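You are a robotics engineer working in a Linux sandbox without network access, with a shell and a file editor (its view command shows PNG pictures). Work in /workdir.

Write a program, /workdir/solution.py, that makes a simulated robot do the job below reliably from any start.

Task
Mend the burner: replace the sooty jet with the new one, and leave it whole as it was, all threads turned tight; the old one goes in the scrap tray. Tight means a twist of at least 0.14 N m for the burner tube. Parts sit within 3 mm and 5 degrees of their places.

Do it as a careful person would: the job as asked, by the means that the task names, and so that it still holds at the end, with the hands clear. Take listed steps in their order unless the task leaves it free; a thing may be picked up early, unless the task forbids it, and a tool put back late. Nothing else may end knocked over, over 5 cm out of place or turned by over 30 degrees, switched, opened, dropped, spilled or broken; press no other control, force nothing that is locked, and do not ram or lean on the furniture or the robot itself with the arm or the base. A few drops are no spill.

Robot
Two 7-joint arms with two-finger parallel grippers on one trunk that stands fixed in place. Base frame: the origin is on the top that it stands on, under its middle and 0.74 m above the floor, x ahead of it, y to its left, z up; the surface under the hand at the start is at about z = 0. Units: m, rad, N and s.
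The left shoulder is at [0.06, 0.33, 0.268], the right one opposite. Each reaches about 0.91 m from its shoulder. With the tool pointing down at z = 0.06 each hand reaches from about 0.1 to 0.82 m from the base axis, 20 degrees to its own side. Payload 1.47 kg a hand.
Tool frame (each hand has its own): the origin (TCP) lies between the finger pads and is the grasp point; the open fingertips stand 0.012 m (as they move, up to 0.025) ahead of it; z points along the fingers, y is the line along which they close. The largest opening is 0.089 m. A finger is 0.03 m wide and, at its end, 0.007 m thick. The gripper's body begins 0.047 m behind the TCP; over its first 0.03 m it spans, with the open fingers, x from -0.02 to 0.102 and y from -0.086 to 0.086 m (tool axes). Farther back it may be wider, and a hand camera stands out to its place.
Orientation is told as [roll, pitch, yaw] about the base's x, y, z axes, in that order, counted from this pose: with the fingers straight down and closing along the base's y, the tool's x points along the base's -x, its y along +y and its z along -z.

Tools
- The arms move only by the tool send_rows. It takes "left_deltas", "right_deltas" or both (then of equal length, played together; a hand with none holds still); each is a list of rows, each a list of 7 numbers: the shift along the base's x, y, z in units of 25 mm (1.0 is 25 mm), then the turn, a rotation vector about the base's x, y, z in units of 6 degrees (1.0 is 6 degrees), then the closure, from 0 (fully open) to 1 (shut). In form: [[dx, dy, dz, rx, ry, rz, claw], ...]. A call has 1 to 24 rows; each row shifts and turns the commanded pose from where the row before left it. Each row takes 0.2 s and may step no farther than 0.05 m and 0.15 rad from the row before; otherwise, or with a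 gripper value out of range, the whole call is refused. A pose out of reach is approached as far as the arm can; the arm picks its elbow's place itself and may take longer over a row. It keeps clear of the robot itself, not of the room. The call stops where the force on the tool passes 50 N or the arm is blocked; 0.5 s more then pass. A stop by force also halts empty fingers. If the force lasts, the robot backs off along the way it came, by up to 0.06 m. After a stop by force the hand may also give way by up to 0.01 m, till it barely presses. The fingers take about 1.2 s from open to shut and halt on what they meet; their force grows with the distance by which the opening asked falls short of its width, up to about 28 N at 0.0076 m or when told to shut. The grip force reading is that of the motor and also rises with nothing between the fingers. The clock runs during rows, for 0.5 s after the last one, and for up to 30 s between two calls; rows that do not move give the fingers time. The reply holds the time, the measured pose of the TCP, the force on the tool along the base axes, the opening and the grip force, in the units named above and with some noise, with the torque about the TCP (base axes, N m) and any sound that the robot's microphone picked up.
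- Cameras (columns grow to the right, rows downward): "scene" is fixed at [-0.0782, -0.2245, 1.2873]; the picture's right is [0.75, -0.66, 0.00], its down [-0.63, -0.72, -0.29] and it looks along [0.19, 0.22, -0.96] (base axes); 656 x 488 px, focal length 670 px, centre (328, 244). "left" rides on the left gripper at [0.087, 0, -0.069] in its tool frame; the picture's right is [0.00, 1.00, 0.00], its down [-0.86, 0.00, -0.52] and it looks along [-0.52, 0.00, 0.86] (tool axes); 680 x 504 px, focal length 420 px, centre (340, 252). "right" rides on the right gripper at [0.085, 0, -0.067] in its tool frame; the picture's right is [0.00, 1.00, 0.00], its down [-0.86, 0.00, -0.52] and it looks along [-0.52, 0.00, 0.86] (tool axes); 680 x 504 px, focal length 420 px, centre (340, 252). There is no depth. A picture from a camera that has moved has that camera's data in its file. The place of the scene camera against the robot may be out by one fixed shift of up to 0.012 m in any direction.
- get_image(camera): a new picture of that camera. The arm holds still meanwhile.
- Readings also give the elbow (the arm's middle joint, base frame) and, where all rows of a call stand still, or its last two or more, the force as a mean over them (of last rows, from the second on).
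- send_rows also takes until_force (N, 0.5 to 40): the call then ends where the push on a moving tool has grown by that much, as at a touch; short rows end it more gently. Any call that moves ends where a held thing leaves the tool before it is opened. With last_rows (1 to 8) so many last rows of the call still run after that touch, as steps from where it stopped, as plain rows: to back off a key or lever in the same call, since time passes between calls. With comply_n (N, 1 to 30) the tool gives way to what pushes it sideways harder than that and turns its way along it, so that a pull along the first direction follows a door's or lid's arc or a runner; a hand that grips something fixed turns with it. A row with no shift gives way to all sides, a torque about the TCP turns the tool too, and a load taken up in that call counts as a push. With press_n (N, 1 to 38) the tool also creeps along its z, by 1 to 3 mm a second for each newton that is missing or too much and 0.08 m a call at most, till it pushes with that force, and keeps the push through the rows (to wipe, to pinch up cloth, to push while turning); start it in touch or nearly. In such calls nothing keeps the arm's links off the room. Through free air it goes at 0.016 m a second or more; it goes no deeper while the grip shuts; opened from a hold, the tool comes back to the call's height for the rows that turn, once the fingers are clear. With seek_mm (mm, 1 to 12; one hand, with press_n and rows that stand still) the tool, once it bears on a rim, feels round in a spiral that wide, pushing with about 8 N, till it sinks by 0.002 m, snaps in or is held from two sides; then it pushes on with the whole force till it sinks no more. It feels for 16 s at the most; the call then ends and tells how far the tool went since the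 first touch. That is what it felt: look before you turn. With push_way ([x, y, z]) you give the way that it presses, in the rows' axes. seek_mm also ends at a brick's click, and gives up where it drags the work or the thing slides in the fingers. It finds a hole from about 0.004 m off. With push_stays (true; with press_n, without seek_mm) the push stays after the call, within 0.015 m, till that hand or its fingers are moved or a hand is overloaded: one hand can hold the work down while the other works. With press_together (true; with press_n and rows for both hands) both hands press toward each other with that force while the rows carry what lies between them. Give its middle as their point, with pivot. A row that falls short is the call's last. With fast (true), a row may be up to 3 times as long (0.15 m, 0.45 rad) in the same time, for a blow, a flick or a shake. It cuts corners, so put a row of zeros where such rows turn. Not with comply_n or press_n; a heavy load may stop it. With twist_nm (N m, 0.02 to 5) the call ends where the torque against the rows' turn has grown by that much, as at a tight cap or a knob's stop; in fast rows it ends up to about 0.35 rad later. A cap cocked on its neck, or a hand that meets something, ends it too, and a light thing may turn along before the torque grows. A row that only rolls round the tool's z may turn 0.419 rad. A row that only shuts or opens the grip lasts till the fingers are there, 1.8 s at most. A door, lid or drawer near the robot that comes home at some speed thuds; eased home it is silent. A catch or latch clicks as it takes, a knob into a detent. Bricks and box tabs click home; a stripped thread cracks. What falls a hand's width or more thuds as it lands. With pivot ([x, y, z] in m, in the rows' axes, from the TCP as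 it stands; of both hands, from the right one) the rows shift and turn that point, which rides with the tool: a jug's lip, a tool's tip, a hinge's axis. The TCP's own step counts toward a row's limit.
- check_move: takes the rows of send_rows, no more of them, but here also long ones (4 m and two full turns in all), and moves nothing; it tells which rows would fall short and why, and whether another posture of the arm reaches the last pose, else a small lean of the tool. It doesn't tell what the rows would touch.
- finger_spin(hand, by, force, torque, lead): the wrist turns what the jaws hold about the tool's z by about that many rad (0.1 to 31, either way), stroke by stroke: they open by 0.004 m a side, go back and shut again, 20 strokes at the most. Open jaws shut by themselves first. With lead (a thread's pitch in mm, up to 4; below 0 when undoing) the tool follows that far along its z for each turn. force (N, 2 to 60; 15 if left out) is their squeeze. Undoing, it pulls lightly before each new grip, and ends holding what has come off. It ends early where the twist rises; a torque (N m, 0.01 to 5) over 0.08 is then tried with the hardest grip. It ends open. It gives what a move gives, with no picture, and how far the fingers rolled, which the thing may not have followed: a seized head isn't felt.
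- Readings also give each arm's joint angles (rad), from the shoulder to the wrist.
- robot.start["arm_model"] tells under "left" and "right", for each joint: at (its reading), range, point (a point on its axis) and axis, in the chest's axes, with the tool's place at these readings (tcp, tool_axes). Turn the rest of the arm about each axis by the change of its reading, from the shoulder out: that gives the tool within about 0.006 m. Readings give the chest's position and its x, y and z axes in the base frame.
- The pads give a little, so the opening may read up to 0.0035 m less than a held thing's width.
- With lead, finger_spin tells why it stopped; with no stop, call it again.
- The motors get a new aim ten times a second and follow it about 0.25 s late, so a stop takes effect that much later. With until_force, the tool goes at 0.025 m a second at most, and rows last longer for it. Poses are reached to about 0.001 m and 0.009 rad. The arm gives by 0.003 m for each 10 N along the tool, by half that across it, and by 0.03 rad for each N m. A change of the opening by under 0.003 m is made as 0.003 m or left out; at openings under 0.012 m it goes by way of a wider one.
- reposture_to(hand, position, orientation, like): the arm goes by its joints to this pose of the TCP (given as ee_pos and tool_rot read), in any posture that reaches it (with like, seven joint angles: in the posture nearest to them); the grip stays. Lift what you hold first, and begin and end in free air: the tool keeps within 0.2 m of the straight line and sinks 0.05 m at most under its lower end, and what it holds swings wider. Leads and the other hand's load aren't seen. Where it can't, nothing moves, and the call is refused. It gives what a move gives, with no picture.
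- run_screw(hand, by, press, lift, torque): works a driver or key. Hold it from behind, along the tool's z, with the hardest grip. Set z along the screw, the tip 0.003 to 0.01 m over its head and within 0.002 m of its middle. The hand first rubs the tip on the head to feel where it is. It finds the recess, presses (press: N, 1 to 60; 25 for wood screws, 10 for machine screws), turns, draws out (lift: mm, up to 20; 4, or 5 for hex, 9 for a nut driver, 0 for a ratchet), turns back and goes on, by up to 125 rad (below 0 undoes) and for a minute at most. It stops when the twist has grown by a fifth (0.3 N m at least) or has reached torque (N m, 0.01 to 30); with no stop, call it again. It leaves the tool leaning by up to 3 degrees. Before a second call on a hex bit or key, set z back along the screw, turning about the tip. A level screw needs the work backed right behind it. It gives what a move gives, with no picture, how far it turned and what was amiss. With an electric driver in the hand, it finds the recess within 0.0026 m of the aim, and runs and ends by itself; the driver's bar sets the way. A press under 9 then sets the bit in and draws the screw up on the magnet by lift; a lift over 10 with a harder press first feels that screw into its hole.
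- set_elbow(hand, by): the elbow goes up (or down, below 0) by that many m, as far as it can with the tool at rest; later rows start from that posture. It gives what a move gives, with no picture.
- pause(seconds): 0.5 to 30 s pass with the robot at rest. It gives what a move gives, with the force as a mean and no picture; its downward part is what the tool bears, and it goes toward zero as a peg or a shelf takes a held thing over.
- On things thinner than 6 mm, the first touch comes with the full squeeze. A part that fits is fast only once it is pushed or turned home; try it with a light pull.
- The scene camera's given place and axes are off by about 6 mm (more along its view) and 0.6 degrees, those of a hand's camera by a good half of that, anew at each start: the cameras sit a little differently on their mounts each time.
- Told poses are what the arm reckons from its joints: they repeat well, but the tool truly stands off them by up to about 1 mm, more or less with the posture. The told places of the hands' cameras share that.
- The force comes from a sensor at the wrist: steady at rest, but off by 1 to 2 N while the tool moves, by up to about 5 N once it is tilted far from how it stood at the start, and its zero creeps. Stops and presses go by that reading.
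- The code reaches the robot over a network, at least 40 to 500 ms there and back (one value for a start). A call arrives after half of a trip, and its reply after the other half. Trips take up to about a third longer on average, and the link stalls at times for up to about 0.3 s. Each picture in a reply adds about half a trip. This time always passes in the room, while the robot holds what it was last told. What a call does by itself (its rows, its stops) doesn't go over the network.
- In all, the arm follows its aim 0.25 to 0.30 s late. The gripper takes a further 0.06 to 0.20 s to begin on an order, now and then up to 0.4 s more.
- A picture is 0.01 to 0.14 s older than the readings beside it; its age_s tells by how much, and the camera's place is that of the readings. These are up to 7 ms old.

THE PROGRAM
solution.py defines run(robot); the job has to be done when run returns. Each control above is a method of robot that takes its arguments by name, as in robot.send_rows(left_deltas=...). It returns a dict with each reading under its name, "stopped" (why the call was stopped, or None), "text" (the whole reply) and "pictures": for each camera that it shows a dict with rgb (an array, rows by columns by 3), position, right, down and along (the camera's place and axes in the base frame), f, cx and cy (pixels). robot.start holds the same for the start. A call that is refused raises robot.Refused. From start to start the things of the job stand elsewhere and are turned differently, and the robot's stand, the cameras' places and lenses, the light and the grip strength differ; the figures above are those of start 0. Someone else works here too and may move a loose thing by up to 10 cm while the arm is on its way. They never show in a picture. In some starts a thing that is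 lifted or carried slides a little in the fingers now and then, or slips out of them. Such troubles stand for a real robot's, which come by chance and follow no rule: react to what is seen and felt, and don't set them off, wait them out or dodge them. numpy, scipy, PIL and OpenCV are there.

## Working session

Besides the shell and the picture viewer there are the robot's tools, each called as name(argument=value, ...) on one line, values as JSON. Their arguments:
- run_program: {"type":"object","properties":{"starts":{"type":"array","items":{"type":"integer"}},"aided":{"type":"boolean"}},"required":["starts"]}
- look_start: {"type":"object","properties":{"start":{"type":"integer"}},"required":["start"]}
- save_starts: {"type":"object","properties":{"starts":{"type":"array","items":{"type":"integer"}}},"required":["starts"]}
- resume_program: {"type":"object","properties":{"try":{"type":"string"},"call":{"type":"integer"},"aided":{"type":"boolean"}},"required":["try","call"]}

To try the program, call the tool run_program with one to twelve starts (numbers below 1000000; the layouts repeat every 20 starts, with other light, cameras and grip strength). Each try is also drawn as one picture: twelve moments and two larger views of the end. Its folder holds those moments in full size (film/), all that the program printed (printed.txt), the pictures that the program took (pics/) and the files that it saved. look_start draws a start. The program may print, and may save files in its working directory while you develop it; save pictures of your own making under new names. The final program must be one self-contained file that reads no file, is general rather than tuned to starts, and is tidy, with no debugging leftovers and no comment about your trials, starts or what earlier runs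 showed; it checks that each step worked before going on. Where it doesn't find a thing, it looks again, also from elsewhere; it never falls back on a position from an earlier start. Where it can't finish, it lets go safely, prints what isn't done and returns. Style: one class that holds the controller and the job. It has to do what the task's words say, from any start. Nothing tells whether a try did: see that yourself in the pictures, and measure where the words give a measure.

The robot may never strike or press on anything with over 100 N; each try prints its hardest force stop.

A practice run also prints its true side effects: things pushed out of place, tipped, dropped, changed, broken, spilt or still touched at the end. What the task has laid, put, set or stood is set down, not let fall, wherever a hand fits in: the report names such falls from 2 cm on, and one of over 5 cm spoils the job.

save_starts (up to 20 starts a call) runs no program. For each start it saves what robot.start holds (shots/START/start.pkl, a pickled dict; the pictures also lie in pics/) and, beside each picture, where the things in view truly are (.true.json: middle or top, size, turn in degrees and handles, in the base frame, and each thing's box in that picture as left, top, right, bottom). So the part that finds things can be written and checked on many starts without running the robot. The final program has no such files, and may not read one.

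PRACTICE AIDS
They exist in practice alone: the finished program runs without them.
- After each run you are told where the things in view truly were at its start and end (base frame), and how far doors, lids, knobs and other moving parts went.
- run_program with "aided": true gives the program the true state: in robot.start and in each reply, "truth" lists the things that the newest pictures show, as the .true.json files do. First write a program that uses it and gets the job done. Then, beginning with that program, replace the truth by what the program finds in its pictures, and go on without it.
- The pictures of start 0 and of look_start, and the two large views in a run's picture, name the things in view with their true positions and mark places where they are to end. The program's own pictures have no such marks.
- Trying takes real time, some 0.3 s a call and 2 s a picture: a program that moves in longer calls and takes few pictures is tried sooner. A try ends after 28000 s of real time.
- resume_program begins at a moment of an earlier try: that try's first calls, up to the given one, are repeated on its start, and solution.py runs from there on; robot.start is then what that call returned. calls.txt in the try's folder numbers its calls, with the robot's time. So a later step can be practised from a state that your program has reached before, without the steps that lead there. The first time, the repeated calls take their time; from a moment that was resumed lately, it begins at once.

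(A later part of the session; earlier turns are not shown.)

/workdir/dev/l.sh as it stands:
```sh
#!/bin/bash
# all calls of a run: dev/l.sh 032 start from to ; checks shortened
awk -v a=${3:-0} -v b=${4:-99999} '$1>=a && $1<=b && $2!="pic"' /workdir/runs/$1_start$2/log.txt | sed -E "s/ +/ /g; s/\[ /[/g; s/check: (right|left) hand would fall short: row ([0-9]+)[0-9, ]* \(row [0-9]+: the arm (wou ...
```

View /workdir/dev/a.png

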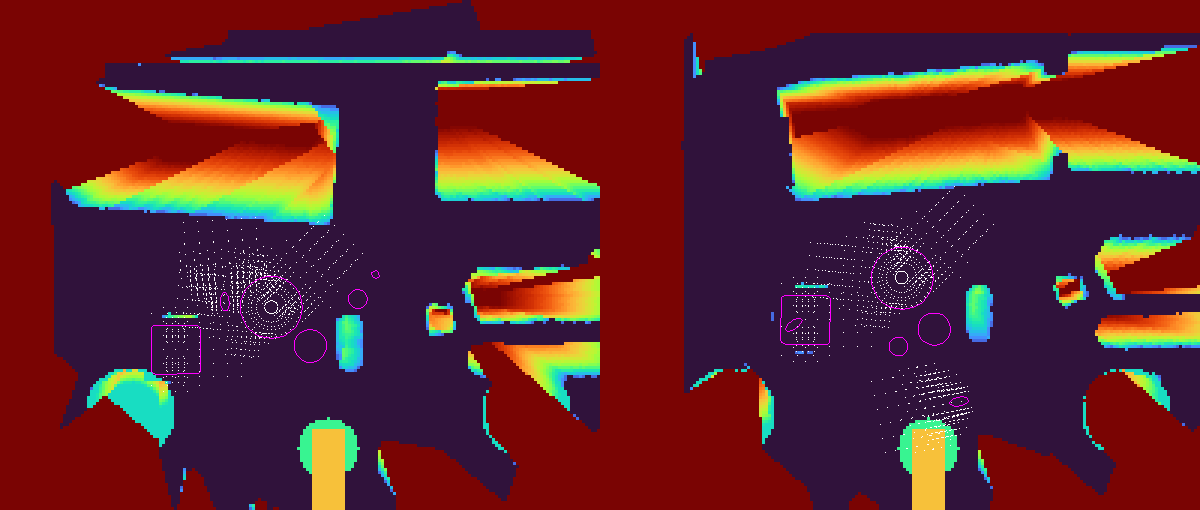

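```bash
cd /workdir; cat runs/040_start124/dry.txt; grep -n "## fit_new" runs/047_start144/log.txt; dev/l.sh 047 144 | sed -n '/## fit_new/,$p' | head -34 | cut -c1-130; echo ====; dev/l.sh 047 147 | sed -n '/## scrap_old/,$p' | grep -E "^ [0-9.]+ #" | head -24;  dev/l.sh 047 147 | sed -n '/## screw_on/,$p' | head -24
```

```text
ok
| pick(285,45,91,0)89 set_(200,-15,109,0)21 | pick(285,45,-132,0)49 set_(170,45,67,0)19 | plan(286,39,-144,-12)25 scra(215,204,-134,0)18 | pick:None pick:None x x x pickL(81,-61,8,0)-2 x set_L(374,290,37,0)23 look(363,285,-64,10)21 pick(357,280,-34,45)31 line(297,65,1,-45)27 fit_(285,45,1,0)54 | pick(170,45,16,0)18 line(285,45,12,0)53 | pick(200,-15,24,0)18 line(285,45,61,0)100
153: 241.1 ## fit_new_jet call 136
 241.1 ## fit_new_jet call 136
 247.9 r n23 p=[329.7 -359.9 330.5] r=[0. 0.2 -179.9] F=[-0.2, 0.0, -0.1] Tz=-0.02 op=28.4 q7=6 
 247.9 xleft r11 robots body; 0.036 m and 0.0 rad
 247.9 #! neither hand gets at the new jet
 253.4 r n17 {fast: True} p=[460.4 191.5 330. ] r=[0.3 20.1 -159.7] F=[-0.2, -0.3, -0.8] Tz=0.01 op=28.4 q7=45 
 256.5 r n7 {fast: True} p=[500.1 29.2 331.1] r=[0.2 18. -170.2] F=[-0.1, -0.3, -0.5] Tz=0.01 op=28.4 q7=39 
 259.6 r n7 {fast: True} p=[520.3 -139.4 329.6] r=[-0.3 14.8 -179.9] F=[-0.4, -0.1, -0.2] Tz=0.01 op=28.4 q7=26 
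 263.2 r n10 {fast: True} p=[218.8 -59.3 329.3] r=[-0.1 20.2 -109.9] F=[-0.2, -0.4, -0.4] Tz=0.0 op=28.4 q7=-21 
 266.0 r n6 {fast: True} p=[180.8 170.4 330.6] r=[-0.2 19.7 -110. ] F=[-0.1, -0.8, -0.5] Tz=-0.01 op=28.4 q7=4 
 268.9 r n7 {fast: True} p=[260.4 249.4 329.7] r=[-0.3 19.8 -39.9] F=[-0.2, -0.1, -0.2] Tz=-0.02 op=28.4 q7=-74 
 272.1 r n6 {fast: True} p=[300.4 19.4 329.6] r=[0. 20.1 -20.1] F=[0.0, 0.3, 0.3] Tz=-0.01 op=28.4 q7=-118 
 275.2 r n8 {fast: True} p=[300.2 -220.7 329.2] r=[0. 20.1 -30.2] F=[-0.6, -0.1, -0.3] Tz=-0.02 op=28.4 q7=-134 
 275.2 # peaks new jet [80. -50.] 0.59; [175. 55.] 0.58; [290. 50.] 0.28; [255. -415.] 0.27;
 282.2 r n20 p=[115.2 10.5 187.6] r=[0. 9.9 -119.9] F=[-0.1, -0.2, -0.2] Tz=0.0 op=28.4 q7=-23 
 287.1 r n14 p=[140.4 -84.5 187.9] r=[-0.2 10. 150.2] F=[-0.2, -0.2, -0.4] Tz=0.0 op=28.4 q7=54 
 287.1 # brass new jet [78.1 -50.9 6. 100.5 0. ] q=0.81 err [-0.9 0.1 0. ] y-153 t90
 287.1 # find new jet [78.1 -50.9 6. 100.5 0. ] q=0.60 err [-0.9 0.1 0. ] y-153 t90
 292.2 r n15 p=[331.1 -360.3 330.9] r=[0. -0.1 179.9] F=[-0.2, -0.4, -0.2] Tz=-0.01 op=28.4 q7=-7 
 292.2 #! neither hand gets at the new jet
 296.9 r n17 {fast: True} p=[459.7 190.7 329.3] r=[0. 20.1 -160. ] F=[0.1, -0.6, -0.5] Tz=0.03 op=28.4 q7=51 
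 299.9 r n7 {fast: True} p=[499.8 30.4 330.2] r=[0. 17.7 -169.8] F=[-0.2, -0.4, -0.5] Tz=0.02 op=28.4 q7=41 
 302.9 r n7 {fast: True} p=[519.8 -139.8 329.9] r=[-0.2 14.9 -179.7] F=[-0.3, -0.3, -0.6] Tz=0.01 op=28.4 q7=23 
 306.6 r n10 {fast: True} p=[220.1 -60.2 330.1] r=[0.1 20. -110. ] F=[0.4, -0.8, -0.3] Tz=0.02 op=28.4 q7=-35 
 309.4 r n6 {fast: True} p=[179.2 170. 330.6] r=[-0.1 20. -110. ] F=[0.1, -0.7, -0.2] Tz=0.01 op=28.4 q7=-6 
 312.5 r n7 {fast: True} p=[260.9 250.8 329.3] r=[0.2 20. -39.7] F=[-0.2, -0.5, -0.4] Tz=-0.03 op=28.4 q7=-67 
 315.2 r n6 {fast: True} p=[299.6 19.6 330.5] r=[0.1 20. -20. ] F=[0.2, -0.5, -0.2] Tz=-0.02 op=28.4 q7=-121 
 318.6 r n8 {fast: True} p=[298.8 -220.9 330. ] r=[0.2 20. -29.8] F=[0.0, -0.3, -0.1] Tz=-0.01 op=28.4 q7=-147 
 318.6 # peaks new jet [80. -50.] 0.58; [180. 50.] 0.57; [290. 50.] 0.28; [255. -410.] 0.27;
 325.4 r n20 p=[115.2 10.8 187.6] r=[-0.1 9.8 -120.3] F=[0.0, -0.1, -0.3] Tz=0.0 op=28.4 q7=-35 
 330.3 r n14 p=[141.3 -84. 187.7] r=[-0.2 9.8 149.6] F=[-0.2, -0.2, -0.1] Tz=0.01 op=28.4 q7=48 
 331.4 r n1 p=[139.5 -85.1 187.6] r=[0. 10.3 150.2] F=[-0.2, -0.5, -0.3] Tz=0.02 op=28.4 q7=48 
 331.4 # brass new jet [78.1 -50.7 6. 100.7 0. ] q=0.81 err [-0.9 0.3 0. ] y-153 t90
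 331.4 # find new jet [78.1 -50.7 6. 100.7 0. ] q=0.58 err [-0.9 0.3 0. ] y-153 t90
 336.7 r n15 p=[330.2 -361.3 330.5] r=[-0.1 0.2 -179.8] F=[-0.2, -0.2, 0.0] Tz=0.01 op=28.4 q7=-13 
====
 178.6 ## scrap_old_jet call 106
 193.5 # confirm burner [334.9 143.6 38. 0. 90. ] q=0.82 err [0.9 -1.4 0. ] y-90 t0
 202.8 # confirm burner [335. 143.8 38. 0. 90. ] q=0.71 err [1. -1.2 0. ] y-90 t0
 219.8 # confirm tray [264.1 304.7 9. -0. 90. ] q=0.48 err [-0.9 -0.3 0. ] y-90 t0
 227.8 # in tray old jet [263.9 303.3 18. 0. 90. ] q=0.36 err [-0.1 0.3 -1. ] y-90 t0
 227.8 #! the old jet is not seen in the tray
 250.6 # likely old jet [-55. 12. 6. 197. 0.] 0.23; [-26. -273. 6. 0. 0.] 0.00; [307. 297. 6. 78. 0.] 0.30; [283. 145. 6. 88. 0.] 0.21; [263. 90. 6. 105. 0.] 0.16; [226. 135. 6. 184. 0.] 0.2
 269.1 # find old jet [266. 302.6 18. 0. 90. ] q=0.37 err [2. -0.4 -1. ] y-90 t0
 269.1 ## fit_new_jet call 162
 280.4 # confirm new jet [83.8 141. 6. 64.5 0. ] q=0.62 err [1.8 -0. 0. ] y170 t90
 304.8 # confirm new jet [160.1 70.1 6. -89.8 0. ] q=0.68 err [0.1 -0.9 0. ] y16 t90
 310.9 # confirm new jet [160.5 69.7 6. -90.1 0. ] q=0.69 err [0.5 -1.3 0. ] y16 t90
 331.3 # grip new jet [335.1 144.2 107.6 75. 89.8] q=0.75 err [0.1 -0.8 0.6] y-104 t0 BEFORE err [0.1 -0.6 0.4] y-104 t0
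 331.3 # confirm burner [334. 142.9 38. 0. 90. ] q=0.51 err [-0. -1.1 0. ] y-90 t0
 345.4 # confirm burner [334.5 143.5 38. 0. 90. ] q=0.83 err [0.5 -0.5 0. ] y-90 t0
 345.4 # seat new jet [334.7 143.9 88.7 0. 90. ] q=0.51 err [0.7 -1.1 1.7] y-105 t2
 359.6 # confirm burner [334.6 143.5 38. 0. 90. ] q=0.83 err [0.6 -0.5 0. ] y-90 t0
 359.6 # seat new jet [334.7 143.5 82.8 0. 90. ] q=0.43 err [0.7 -0.5 1.8] y-121 t0
 365.3 # felt None None q=0.12 
 367.3 ## screw_on_tube call 233
 370.1 # confirm tube [281.3 70.1 40. 321.6 90. ] q=0.73 err [1.3 -0.9 0. ] y99 t0
 376.4 #! the tube cannot be brought over the burner
 381.3 #! the tube cannot be brought over the burner
 383.4 #! the tube cannot be brought over the burner
 367.3 ## screw_on_tube call 233
 369.1 r n3 p=[281.1 70.5 127.5] r=[-0.1 0.2 149.9] F=[0.0, -0.1, 0.2] Tz=-0.02 op=46.0 q7=-47 
 370.1 r n1 p=[280.6 70.4 126.1] r=[0.1 -0.5 150. ] F=[-0.2, -0.3, 0.2] Tz=-0.02 op=46.0 q7=-47 
 370.1 # confirm tube [281.3 70.1 40. 321.6 90. ] q=0.73 err [1.3 -0.9 0. ] y99 t0
 371.6 r n1 p=[280.8 70.9 112.9] r=[0.1 -0.4 150. ] F=[-0.4, -0.3, 0.1] Tz=-0.01 op=46.0 q7=-47 
 372.6 r n1 p=[281.8 69.2 112.4] r=[0.1 0.1 150.5] F=[-0.2, -0.3, 0.2] Tz=-0.01 op=46.0 q7=-47 
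 374.8 r n7 {until_force: 3.0} p=[281.6 69.4 78. ] r=[0.1 0. 150.5] F=[-0.1, -0.4, 0.2] Tz=-0.02 op=46.0 q7=-45 
 376.4 r n1 p=[281.7 69.3 77.8] r=[0.1 0. 150.5] F=[-0.1, 0.0, 0.8] Tz=-0.02 op=28.9 q7=-45 
 376.4 check: right hand would fall short: row 6 (row 6: joint 6, 7 at its end (1 is at the shoulder); 0.046 m and 0.0 rad
 376.4 check: right hand would fall short: row 5, 6, 7, 8 (row 5: joint 6, 7 at its end (1 is at the shoulder); 0.008 m and 0.175 rad
 376.4 check: right hand would fall short: row 5, 6, 7, 8, 9 (row 5: joint 6, 7 at its end (1 is at the shoulder); 0.011 m and 0.401 rad
 376.4 #! the tube cannot be brought over the burner
 381.3 r n13 p=[304.7 42.7 276.6] r=[-0.1 0. -122.7] F=[-0.3, -0.4, -1.3] Tz=-0.02 op=28.9 q7=-144 
 381.3 check: right hand would fall short: row 4 (row 4: joint 6, 7 at its end (1 is at the shoulder); 0.047 m and 0.0 rad
 381.3 check: right hand would fall short: row 1, 2, 3, 4 (row 1: joint 6, 7 at its end (1 is at the shoulder); 0.008 m and 0.07 rad
 381.3 check: right hand would fall short: row 2, 3, 4, 5, 6 (row 2: joint 6, 7 at its end (1 is at the shoulder); 0.033 m and 0.576 rad
 381.3 #! the tube cannot be brought over the burner
 383.4 r n1 p=[304.4 44.4 278.2] r=[-0.1 0. -123.4] F=[-0.3, -0.7, -1.0] Tz=-0.03 op=28.9 q7=-143 
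 383.4 check: right hand would fall short: row 4 (row 4: joint 6, 7 at its end (1 is at the shoulder); 0.046 m and 0.0 rad
 383.4 check: right hand would fall short: row 1, 2, 3, 4 (row 1: joint 6, 7 at its end (1 is at the shoulder); 0.008 m and 0.07 rad
 383.4 check: right hand would fall short: row 2, 3, 4, 5, 6 (row 2: joint 6, 7 at its end (1 is at the shoulder); 0.033 m and 0.576 rad
 383.4 #! the tube cannot be brought over the burner
 385.3 r n1 p=[304.7 42.6 277.9] r=[0.4 0.1 -123.4] F=[-0.2, -0.4, -1.4] Tz=-0.02 op=28.9 q7=-143 
 385.3 check: right hand would fall short: row 4 (row 4: joint 6, 7 at its end (1 is at the shoulder); 0.049 m and 0.0 rad
```

```bash
cd /workdir; dev/l.sh 047 151 | sed -n '/## fit_new/,$p' | grep -vE "^ [0-9.]+ x" | head -90 | cut -c1-170
```

```text
 222.6 ## fit_new_jet call 130
 227.4 r n15 p=[184. 113.8 68.7] r=[-0.5 44.8 -128.9] F=[0.0, 0.0, -0.2] Tz=-0.07 op=28.1 q7=146 
 228.4 r n1 p=[184.2 113.8 67.5] r=[0.3 45.2 -128.4] F=[-0.1, -0.1, -0.6] Tz=-0.05 op=28.1 q7=145 
 228.4 # confirm new jet [189.6 120.3 6. 230.7 0. ] q=0.66 err [-0.4 -0.7 0. ] y-23 t90
 229.8 r n1 p=[184. 114.2 53.6] r=[0.2 45.3 -129. ] F=[-0.2, 0.0, -0.2] Tz=-0.07 op=28.1 q7=148 
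 230.8 r n1 p=[183.5 112.5 53.3] r=[0.3 44.8 -129. ] F=[-0.1, -0.1, -0.3] Tz=-0.07 op=28.1 q7=147 
 232.6 r n5 {until_force: 3.0} p=[183.5 113.4 29.1] r=[0.3 44.8 -128.9] F=[-0.1, 0.0, 0.0] Tz=-0.06 op=28.1 q7=152 
 234.1 r n1 p=[183.5 113.3 29.1] r=[0.3 44.8 -128.9] F=[0.0, 0.0, -0.1] Tz=-0.05 op=13.7 q7=152 
 239.1 r n18 p=[284. 67.7 116.1] r=[0.1 -45.1 -90.1] F=[-0.5, -0.2, -0.4] Tz=0.09 op=13.7 q7=-19 
 240.0 r n1 p=[284.5 68.8 116.3] r=[0.1 -45.1 -90.1] F=[-0.4, -0.2, -0.5] Tz=0.08 op=13.7 q7=-19 
 240.0 # grip new jet [284.5 45.7 107.2 270. 89.4] q=0.61 err [0.5 -0.3 1.2] y91 t0 BEFORE err [0.5 -0.3 1. ] y91 t0
 240.0 # confirm burner [283.3 45.5 38. 0. 90. ] q=0.37 err [0.3 0.5 0. ] y-89 t0
 241.5 r n1 p=[285.4 69.7 116. ] r=[0.3 -45.9 -90.2] F=[-0.7, -0.3, -0.3] Tz=0.12 op=13.7 q7=-19 
 242.5 r n1 p=[284.3 68.4 116.1] r=[-0.3 -45.5 -89.8] F=[-0.5, -0.4, -0.1] Tz=0.11 op=13.7 q7=-19 
 245.4 r n13 {until_force: 3.0} p=[284. 67.7 99.5] r=[-0.3 -45.6 -89.8] F=[-0.9, -0.8, 0.7] Tz=0.1 op=13.7 q7=-19 touch r10
 247.1 r n5 {press_n: 7, comply_n: 2} p=[284. 68. 96.7] r=[-0.3 -45.8 -89.9] F=[-1.5, -2.4, 6.3] Tz=0.05 op=13.7 q7=-18 
 248.9 r n5 {press_n: 1, comply_n: 2} p=[284. 67.9 96.7] r=[-0.3 -45.6 -89.8] F=[-0.4, -1.1, 0.3] Tz=0.09 op=13.7 q7=-18 
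 250.3 r n1 p=[284. 68. 96.7] r=[-0.3 -45.6 -89.8] F=[-0.3, -0.6, -0.3] Tz=0.09 op=27.6 q7=-18 
 251.3 r n1 p=[284.5 67.1 136.1] r=[-0.2 -45.5 -89.9] F=[-0.6, -0.7, -0.8] Tz=0.12 op=27.6 q7=-19 
 252.3 r n1 p=[283.7 69.1 136.5] r=[0.1 -45.7 -90.1] F=[-0.6, -0.1, 0.0] Tz=0.11 op=27.6 q7=-19 
 255.4 r n10 p=[284.7 45.6 149.8] r=[0.3 -0.1 -30.9] F=[-0.8, 0.1, -0.4] Tz=0.0 op=27.6 q7=-90 
 255.4 # confirm burner [283.5 45.3 38. 0. 90. ] q=0.78 err [0.5 0.3 0. ] y-89 t0
 255.4 # seat new jet [283.5 45.2 87.1 0. 90. ] q=0.44 err [0.5 0.2 0.1] y91 t1
 256.9 r n1 p=[283.5 45.8 134.6] r=[0.2 -0.2 -31. ] F=[-0.6, -0.3, -0.2] Tz=0.01 op=27.6 q7=-89 
 258.7 r n5 {until_force: 3.0} p=[283.5 45.7 111. ] r=[0.2 -0.2 -31. ] F=[-0.6, 0.1, -0.3] Tz=0.01 op=27.6 q7=-89 
 260.3 r n1 p=[283.5 45.7 110.8] r=[0.2 -0.2 -31. ] F=[-0.5, -0.1, -0.2] Tz=0.02 op=13.9 q7=-89 
 262.7 r n8 {press_n: 13, comply_n: 2} p=[283.3 45.2 105.5] r=[0.5 -0.2 -31.1] F=[-2.9, -4.2, 14.2] Tz=0.0 op=13.7 q7=-89 heard: snap
 264.5 r n5 {press_n: 1, comply_n: 2} p=[282.9 44.3 105.3] r=[0.5 -0.2 -31. ] F=[0.5, 1.5, 1.1] Tz=0.02 op=13.7 q7=-89 
 266.0 r n1 p=[282.1 43.6 104.3] r=[0. -0.1 -31. ] F=[-0.7, -0.1, -0.5] Tz=0.0 op=27.6 q7=-89 
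 267.3 r n2 p=[284.6 45.3 149.8] r=[0. -0.1 -31. ] F=[-0.7, 0.0, -0.4] Tz=0.0 op=27.6 q7=-90 
 267.3 # confirm burner [283.3 44.4 38. 0. 90. ] q=0.78 err [0.3 0.4 0. ] y-89 t0
 267.3 # seat new jet [283.2 44.6 81.3 0. 90. ] q=0.34 err [0.2 0.6 0.3] y91 t0
 267.3 #! the new jet does not stand in its socket
 270.1 r n4 p=[284.6 43.6 139.7] r=[0.1 9.7 -29.8] F=[-0.7, 0.1, -0.6] Tz=-0.01 op=27.6 q7=-104 
 274.7 r n14 p=[281.9 43.2 139.6] r=[0.4 9.8 -120. ] F=[-0.9, -0.2, -0.6] Tz=-0.02 op=27.6 q7=-1 
 274.7 # seat new jet [283.1 44.7 84.1 0. 90. ] q=0.39 err [0.1 0.7 3.1] y91 t0
 278.9 r n13 p=[283.4 45. 148.9] r=[0.3 0. 149.5] F=[-0.7, -0.1, -0.5] Tz=0.01 op=27.6 q7=90 
 279.9 r n1 p=[282.7 44.7 150.4] r=[-0.3 0.1 149.1] F=[-0.5, 0.0, -0.3] Tz=0.0 op=27.6 q7=90 
 279.9 # confirm burner [283.3 44.4 38. 0. 90. ] q=0.83 err [0.3 0.4 0. ] y-89 t0
 279.9 # seat new jet [283.6 44.7 82.4 0. 90. ] q=0.31 err [0.6 0.7 1.4] y91 t0
 279.9 #! the new jet does not stand in its socket
 282.6 r n4 p=[282.2 44.8 140.4] r=[-0.1 9.7 150. ] F=[-0.6, -0.1, -0.3] Tz=0.03 op=27.6 q7=102 
 288.0 r n18 p=[283.7 43.3 140.9] r=[-0.2 10.2 -90. ] F=[-0.8, 0.2, -0.5] Tz=-0.03 op=27.6 q7=-41 
 288.0 # seat new jet [283.1 44.5 84.3 0. 90. ] q=0.35 err [0.1 0.5 3.3] y91 t0
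 288.0 # askew new jet [296.9 55.4 69. -56.7 0. ] q=0.30 err [13.9 11.4 -12. ] y91 t0
 293.2 r n16 p=[300.7 -219.9 329.8] r=[-0.1 20. -30.3] F=[-0.7, 0.3, -0.5] Tz=0.0 op=27.6 q7=-116 
 296.1 r n8 {fast: True} p=[300.7 21.3 329.6] r=[-0.4 19.8 -20.3] F=[-0.4, -0.1, -0.4] Tz=-0.02 op=27.6 q7=-115 
 298.7 r n6 {fast: True} p=[259.6 249.3 330. ] r=[0. 20. -40.] F=[-0.5, 0.3, -0.9] Tz=-0.01 op=27.6 q7=-84 
 301.3 r n7 {fast: True} p=[180. 169. 330.7] r=[0.4 20.1 -109.5] F=[-0.2, 0.2, -0.5] Tz=-0.04 op=27.6 q7=10 
 303.7 r n6 {fast: True} p=[220.4 -60.9 329.4] r=[-0.3 20.3 -110.2] F=[-0.1, -0.3, -0.4] Tz=-0.03 op=27.6 q7=1 
 306.9 r n10 {fast: True} p=[519.9 -139.7 331.2] r=[0.1 14.8 -179.9] F=[-0.2, -0.4, -0.1] Tz=0.01 op=27.6 q7=31 
 309.5 r n7 {fast: True} p=[499.7 30.9 329.5] r=[-0.1 17.9 -170.1] F=[-0.4, -0.1, -0.1] Tz=-0.01 op=27.6 q7=36 
 312.2 r n7 {fast: True} p=[460.1 189.2 330.2] r=[0.1 19.8 -160. ] F=[-0.5, 0.0, 0.2] Tz=-0.02 op=27.6 q7=35 
 312.2 # peaks new jet [385. 145.] 0.51; [290. 50.] 0.34; [290. 15.] 0.14; [360. 195.] 0.14;
 319.3 r n24 p=[387.6 144.7 119.4] r=[-0.1 10. 0. ] F=[-0.5, 0.2, -1.0] Tz=0.02 op=27.6 q7=-129 
 320.7 r n2 p=[397.9 162.3 104.2] r=[3.4 7.6 0.5] F=[0.1, 1.0, 4.2] Tz=-0.01 op=27.1 q7=-129 stops so far: 1, the hardest at 50 N | stopped in row 2 (right hand): the for
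 320.7 #! the right hand did not get where it was sent
 325.3 r n17 p=[299. -221.1 326.5] r=[-0.5 20.1 -30.3] F=[-0.5, 0.4, -0.5] Tz=0.01 op=28.3 q7=-132 stops so far: 1, the hardest at 50 N
 328.4 r n9 {fast: True} p=[300.3 19.7 329.9] r=[-0.2 20. -20. ] F=[-0.6, 0.2, -0.8] Tz=0.0 op=28.3 q7=-117 stops so far: 1, the hardest at 50 N
 330.8 r n6 {fast: True} p=[259.4 250.7 329.9] r=[-0.2 20.2 -39.9] F=[-0.6, 0.1, -0.5] Tz=-0.02 op=28.3 q7=-76 stops so far: 1, the hardest at 50 N
 333.5 r n7 {fast: True} p=[180.5 168.7 329.5] r=[0.2 19.8 -110. ] F=[-0.2, 0.6, -1.3] Tz=-0.02 op=28.3 q7=5 stops so far: 1, the hardest at 50 N
 336.0 r n6 {fast: True} p=[219.7 -60. 330.2] r=[0. 20.1 -109.8] F=[-0.5, 0.2, -0.6] Tz=-0.04 op=28.3 q7=-19 stops so far: 1, the hardest at 50 N
 339.4 r n10 {fast: True} p=[520.2 -139.9 330.1] r=[0. 15.1 179.7] F=[-0.5, 0.1, -0.6] Tz=-0.02 op=28.3 q7=28 stops so far: 1, the hardest at 50 N
 342.0 r n7 {fast: True} p=[499.2 31.1 331.5] r=[0. 18.2 -170. ] F=[-0.6, 0.2, -0.2] Tz=-0.02 op=28.3 q7=38 stops so far: 1, the hardest at 50 N
 344.7 r n7 {fast: True} p=[460.4 189.3 329. ] r=[0.1 19.9 -160.1] F=[-0.4, 0.1, -0.7] Tz=-0.03 op=28.3 q7=45 stops so far: 1, the hardest at 50 N
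 344.7 # peaks new jet [385. 145.] 0.50; [290. 50.] 0.34; [360. 195.] 0.14; [300. 10.] 0.13;
 351.8 r n24 p=[385.8 145.6 121.5] r=[-0.2 9.8 0.2] F=[-0.3, 0.4, -0.7] Tz=0.02 op=28.3 q7=-115 stops so far: 1, the hardest at 50 N
 353.2 r n2 p=[393. 158.9 101.2] r=[2.2 7.8 0.6] F=[-0.3, 0.2, 4.5] Tz=-0.01 op=29.5 q7=-114 stops so far: 2, the hardest at 50 N | stopped in row 2 (right hand): the for
 353.2 #! the right hand did not get where it was sent
 357.9 r n17 p=[298.7 -220.9 328.3] r=[0.2 20.3 -29.8] F=[-0.5, 0.6, -0.7] Tz=0.01 op=28.3 q7=-148 stops so far: 2, the hardest at 50 N
 361.0 r n9 {fast: True} p=[300.2 20.3 330.2] r=[-0.3 19.9 -20.4] F=[-0.4, 0.5, -0.9] Tz=0.01 op=28.3 q7=-120 stops so far: 2, the hardest at 50 N
 363.5 r n6 {fast: True} p=[260.1 250.5 328.3] r=[-0.6 20. -40.4] F=[-0.2, 0.6, -1.0] Tz=0.01 op=28.3 q7=-65 stops so far: 2, the hardest at 50 N
 366.4 r n7 {fast: True} p=[179.5 169.9 331.5] r=[0.3 20. -110. ] F=[-0.4, 0.8, -0.8] Tz=-0.04 op=28.3 q7=-7 stops so far: 2, the hardest at 50 N
 368.8 r n6 {fast: True} p=[220.7 -60.1 329.2] r=[0.1 20.3 -109.9] F=[-0.7, 0.4, -0.7] Tz=-0.06 op=28.3 q7=-36 stops so far: 2, the hardest at 50 N
 372.1 r n10 {fast: True} p=[520.6 -140.3 330.5] r=[-0.1 14.6 -179.9] F=[-0.6, 0.1, -0.6] Tz=0.0 op=28.3 q7=22 stops so far: 2, the hardest at 50 N
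 374.7 r n7 {fast: True} p=[500.4 30. 331. ] r=[-0.1 17.6 -170.2] F=[-0.4, 0.0, -0.5] Tz=-0.01 op=28.3 q7=41 stops so far: 2, the hardest at 50 N
 377.3 r n7 {fast: True} p=[459.5 189.9 329.3] r=[0.3 20.3 -159.7] F=[-0.3, 0.3, -0.5] Tz=-0.03 op=28.3 q7=52 stops so far: 2, the hardest at 50 N
 377.3 # peaks new jet [385. 145.] 0.51; [290. 50.] 0.34; [365. 195.] 0.14; [300. 10.] 0.13;
 384.2 r n24 p=[387.2 146.2 119.6] r=[-0.1 10.2 0.4] F=[-0.3, 0.1, -0.8] Tz=0.01 op=28.3 q7=-99 stops so far: 2, the hardest at 50 N
 386.1 r n2 p=[390.2 158.2 103.2] r=[2.4 8.6 1. ] F=[-0.2, 0.5, 4.8] Tz=0.03 op=28.8 q7=-98 stops so far: 3, the hardest at 50 N | stopped in row 2 (right hand): the forc
 386.1 #! the right hand did not get where it was sent
 390.7 r n17 p=[300.2 -221.9 329.2] r=[-0.5 20.5 -30.5] F=[-0.4, -0.1, -0.9] Tz=-0.03 op=27.6 q7=-83 stops so far: 3, the hardest at 50 N
 393.8 r n9 {fast: True} p=[300.1 21.3 330.5] r=[0.1 19.8 -20.1] F=[-0.3, -0.2, -1.1] Tz=-0.01 op=27.6 q7=-84 stops so far: 3, the hardest at 50 N
 396.4 r n6 {fast: True} p=[260.3 248.8 329.5] r=[-0.3 20. -39.9] F=[-0.5, 0.2, -1.5] Tz=-0.01 op=27.6 q7=-57 stops so far: 3, the hardest at 50 N
 399.0 r n7 {fast: True} p=[179.5 170.8 329.4] r=[0.2 20. -110. ] F=[0.1, 0.1, -1.1] Tz=-0.03 op=27.6 q7=19 stops so far: 3, the hardest at 50 N
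 401.4 r n6 {fast: True} p=[219.8 -60.4 329.8] r=[0. 20.4 -109.7] F=[-0.3, 0.1, -1.0] Tz=-0.03 op=27.6 q7=20 stops so far: 3, the hardest at 50 N
 404.7 r n10 {fast: True} p=[520.9 -141. 331. ] r=[0.1 14.7 -179.9] F=[-0.2, -0.4, -0.5] Tz=0.0 op=27.6 q7=45 stops so far: 3, the hardest at 50 N
 407.3 r n7 {fast: True} p=[499.3 30.9 330.1] r=[-0.1 18.4 -169.8] F=[-0.2, 0.3, -0.8] Tz=-0.02 op=27.6 q7=25 stops so far: 3, the hardest at 50 N
 409.9 r n7 {fast: True} p=[459.5 189.9 329.8] r=[0.1 20.2 -160.1] F=[-0.4, -0.1, -1.0] Tz=-0.01 op=27.6 q7=22 stops so far: 3, the hardest at 50 N
 409.9 # peaks new jet [385. 140.] 0.49; [290. 50.] 0.34; [290. 10.] 0.17; [365. 195.] 0.13;
```

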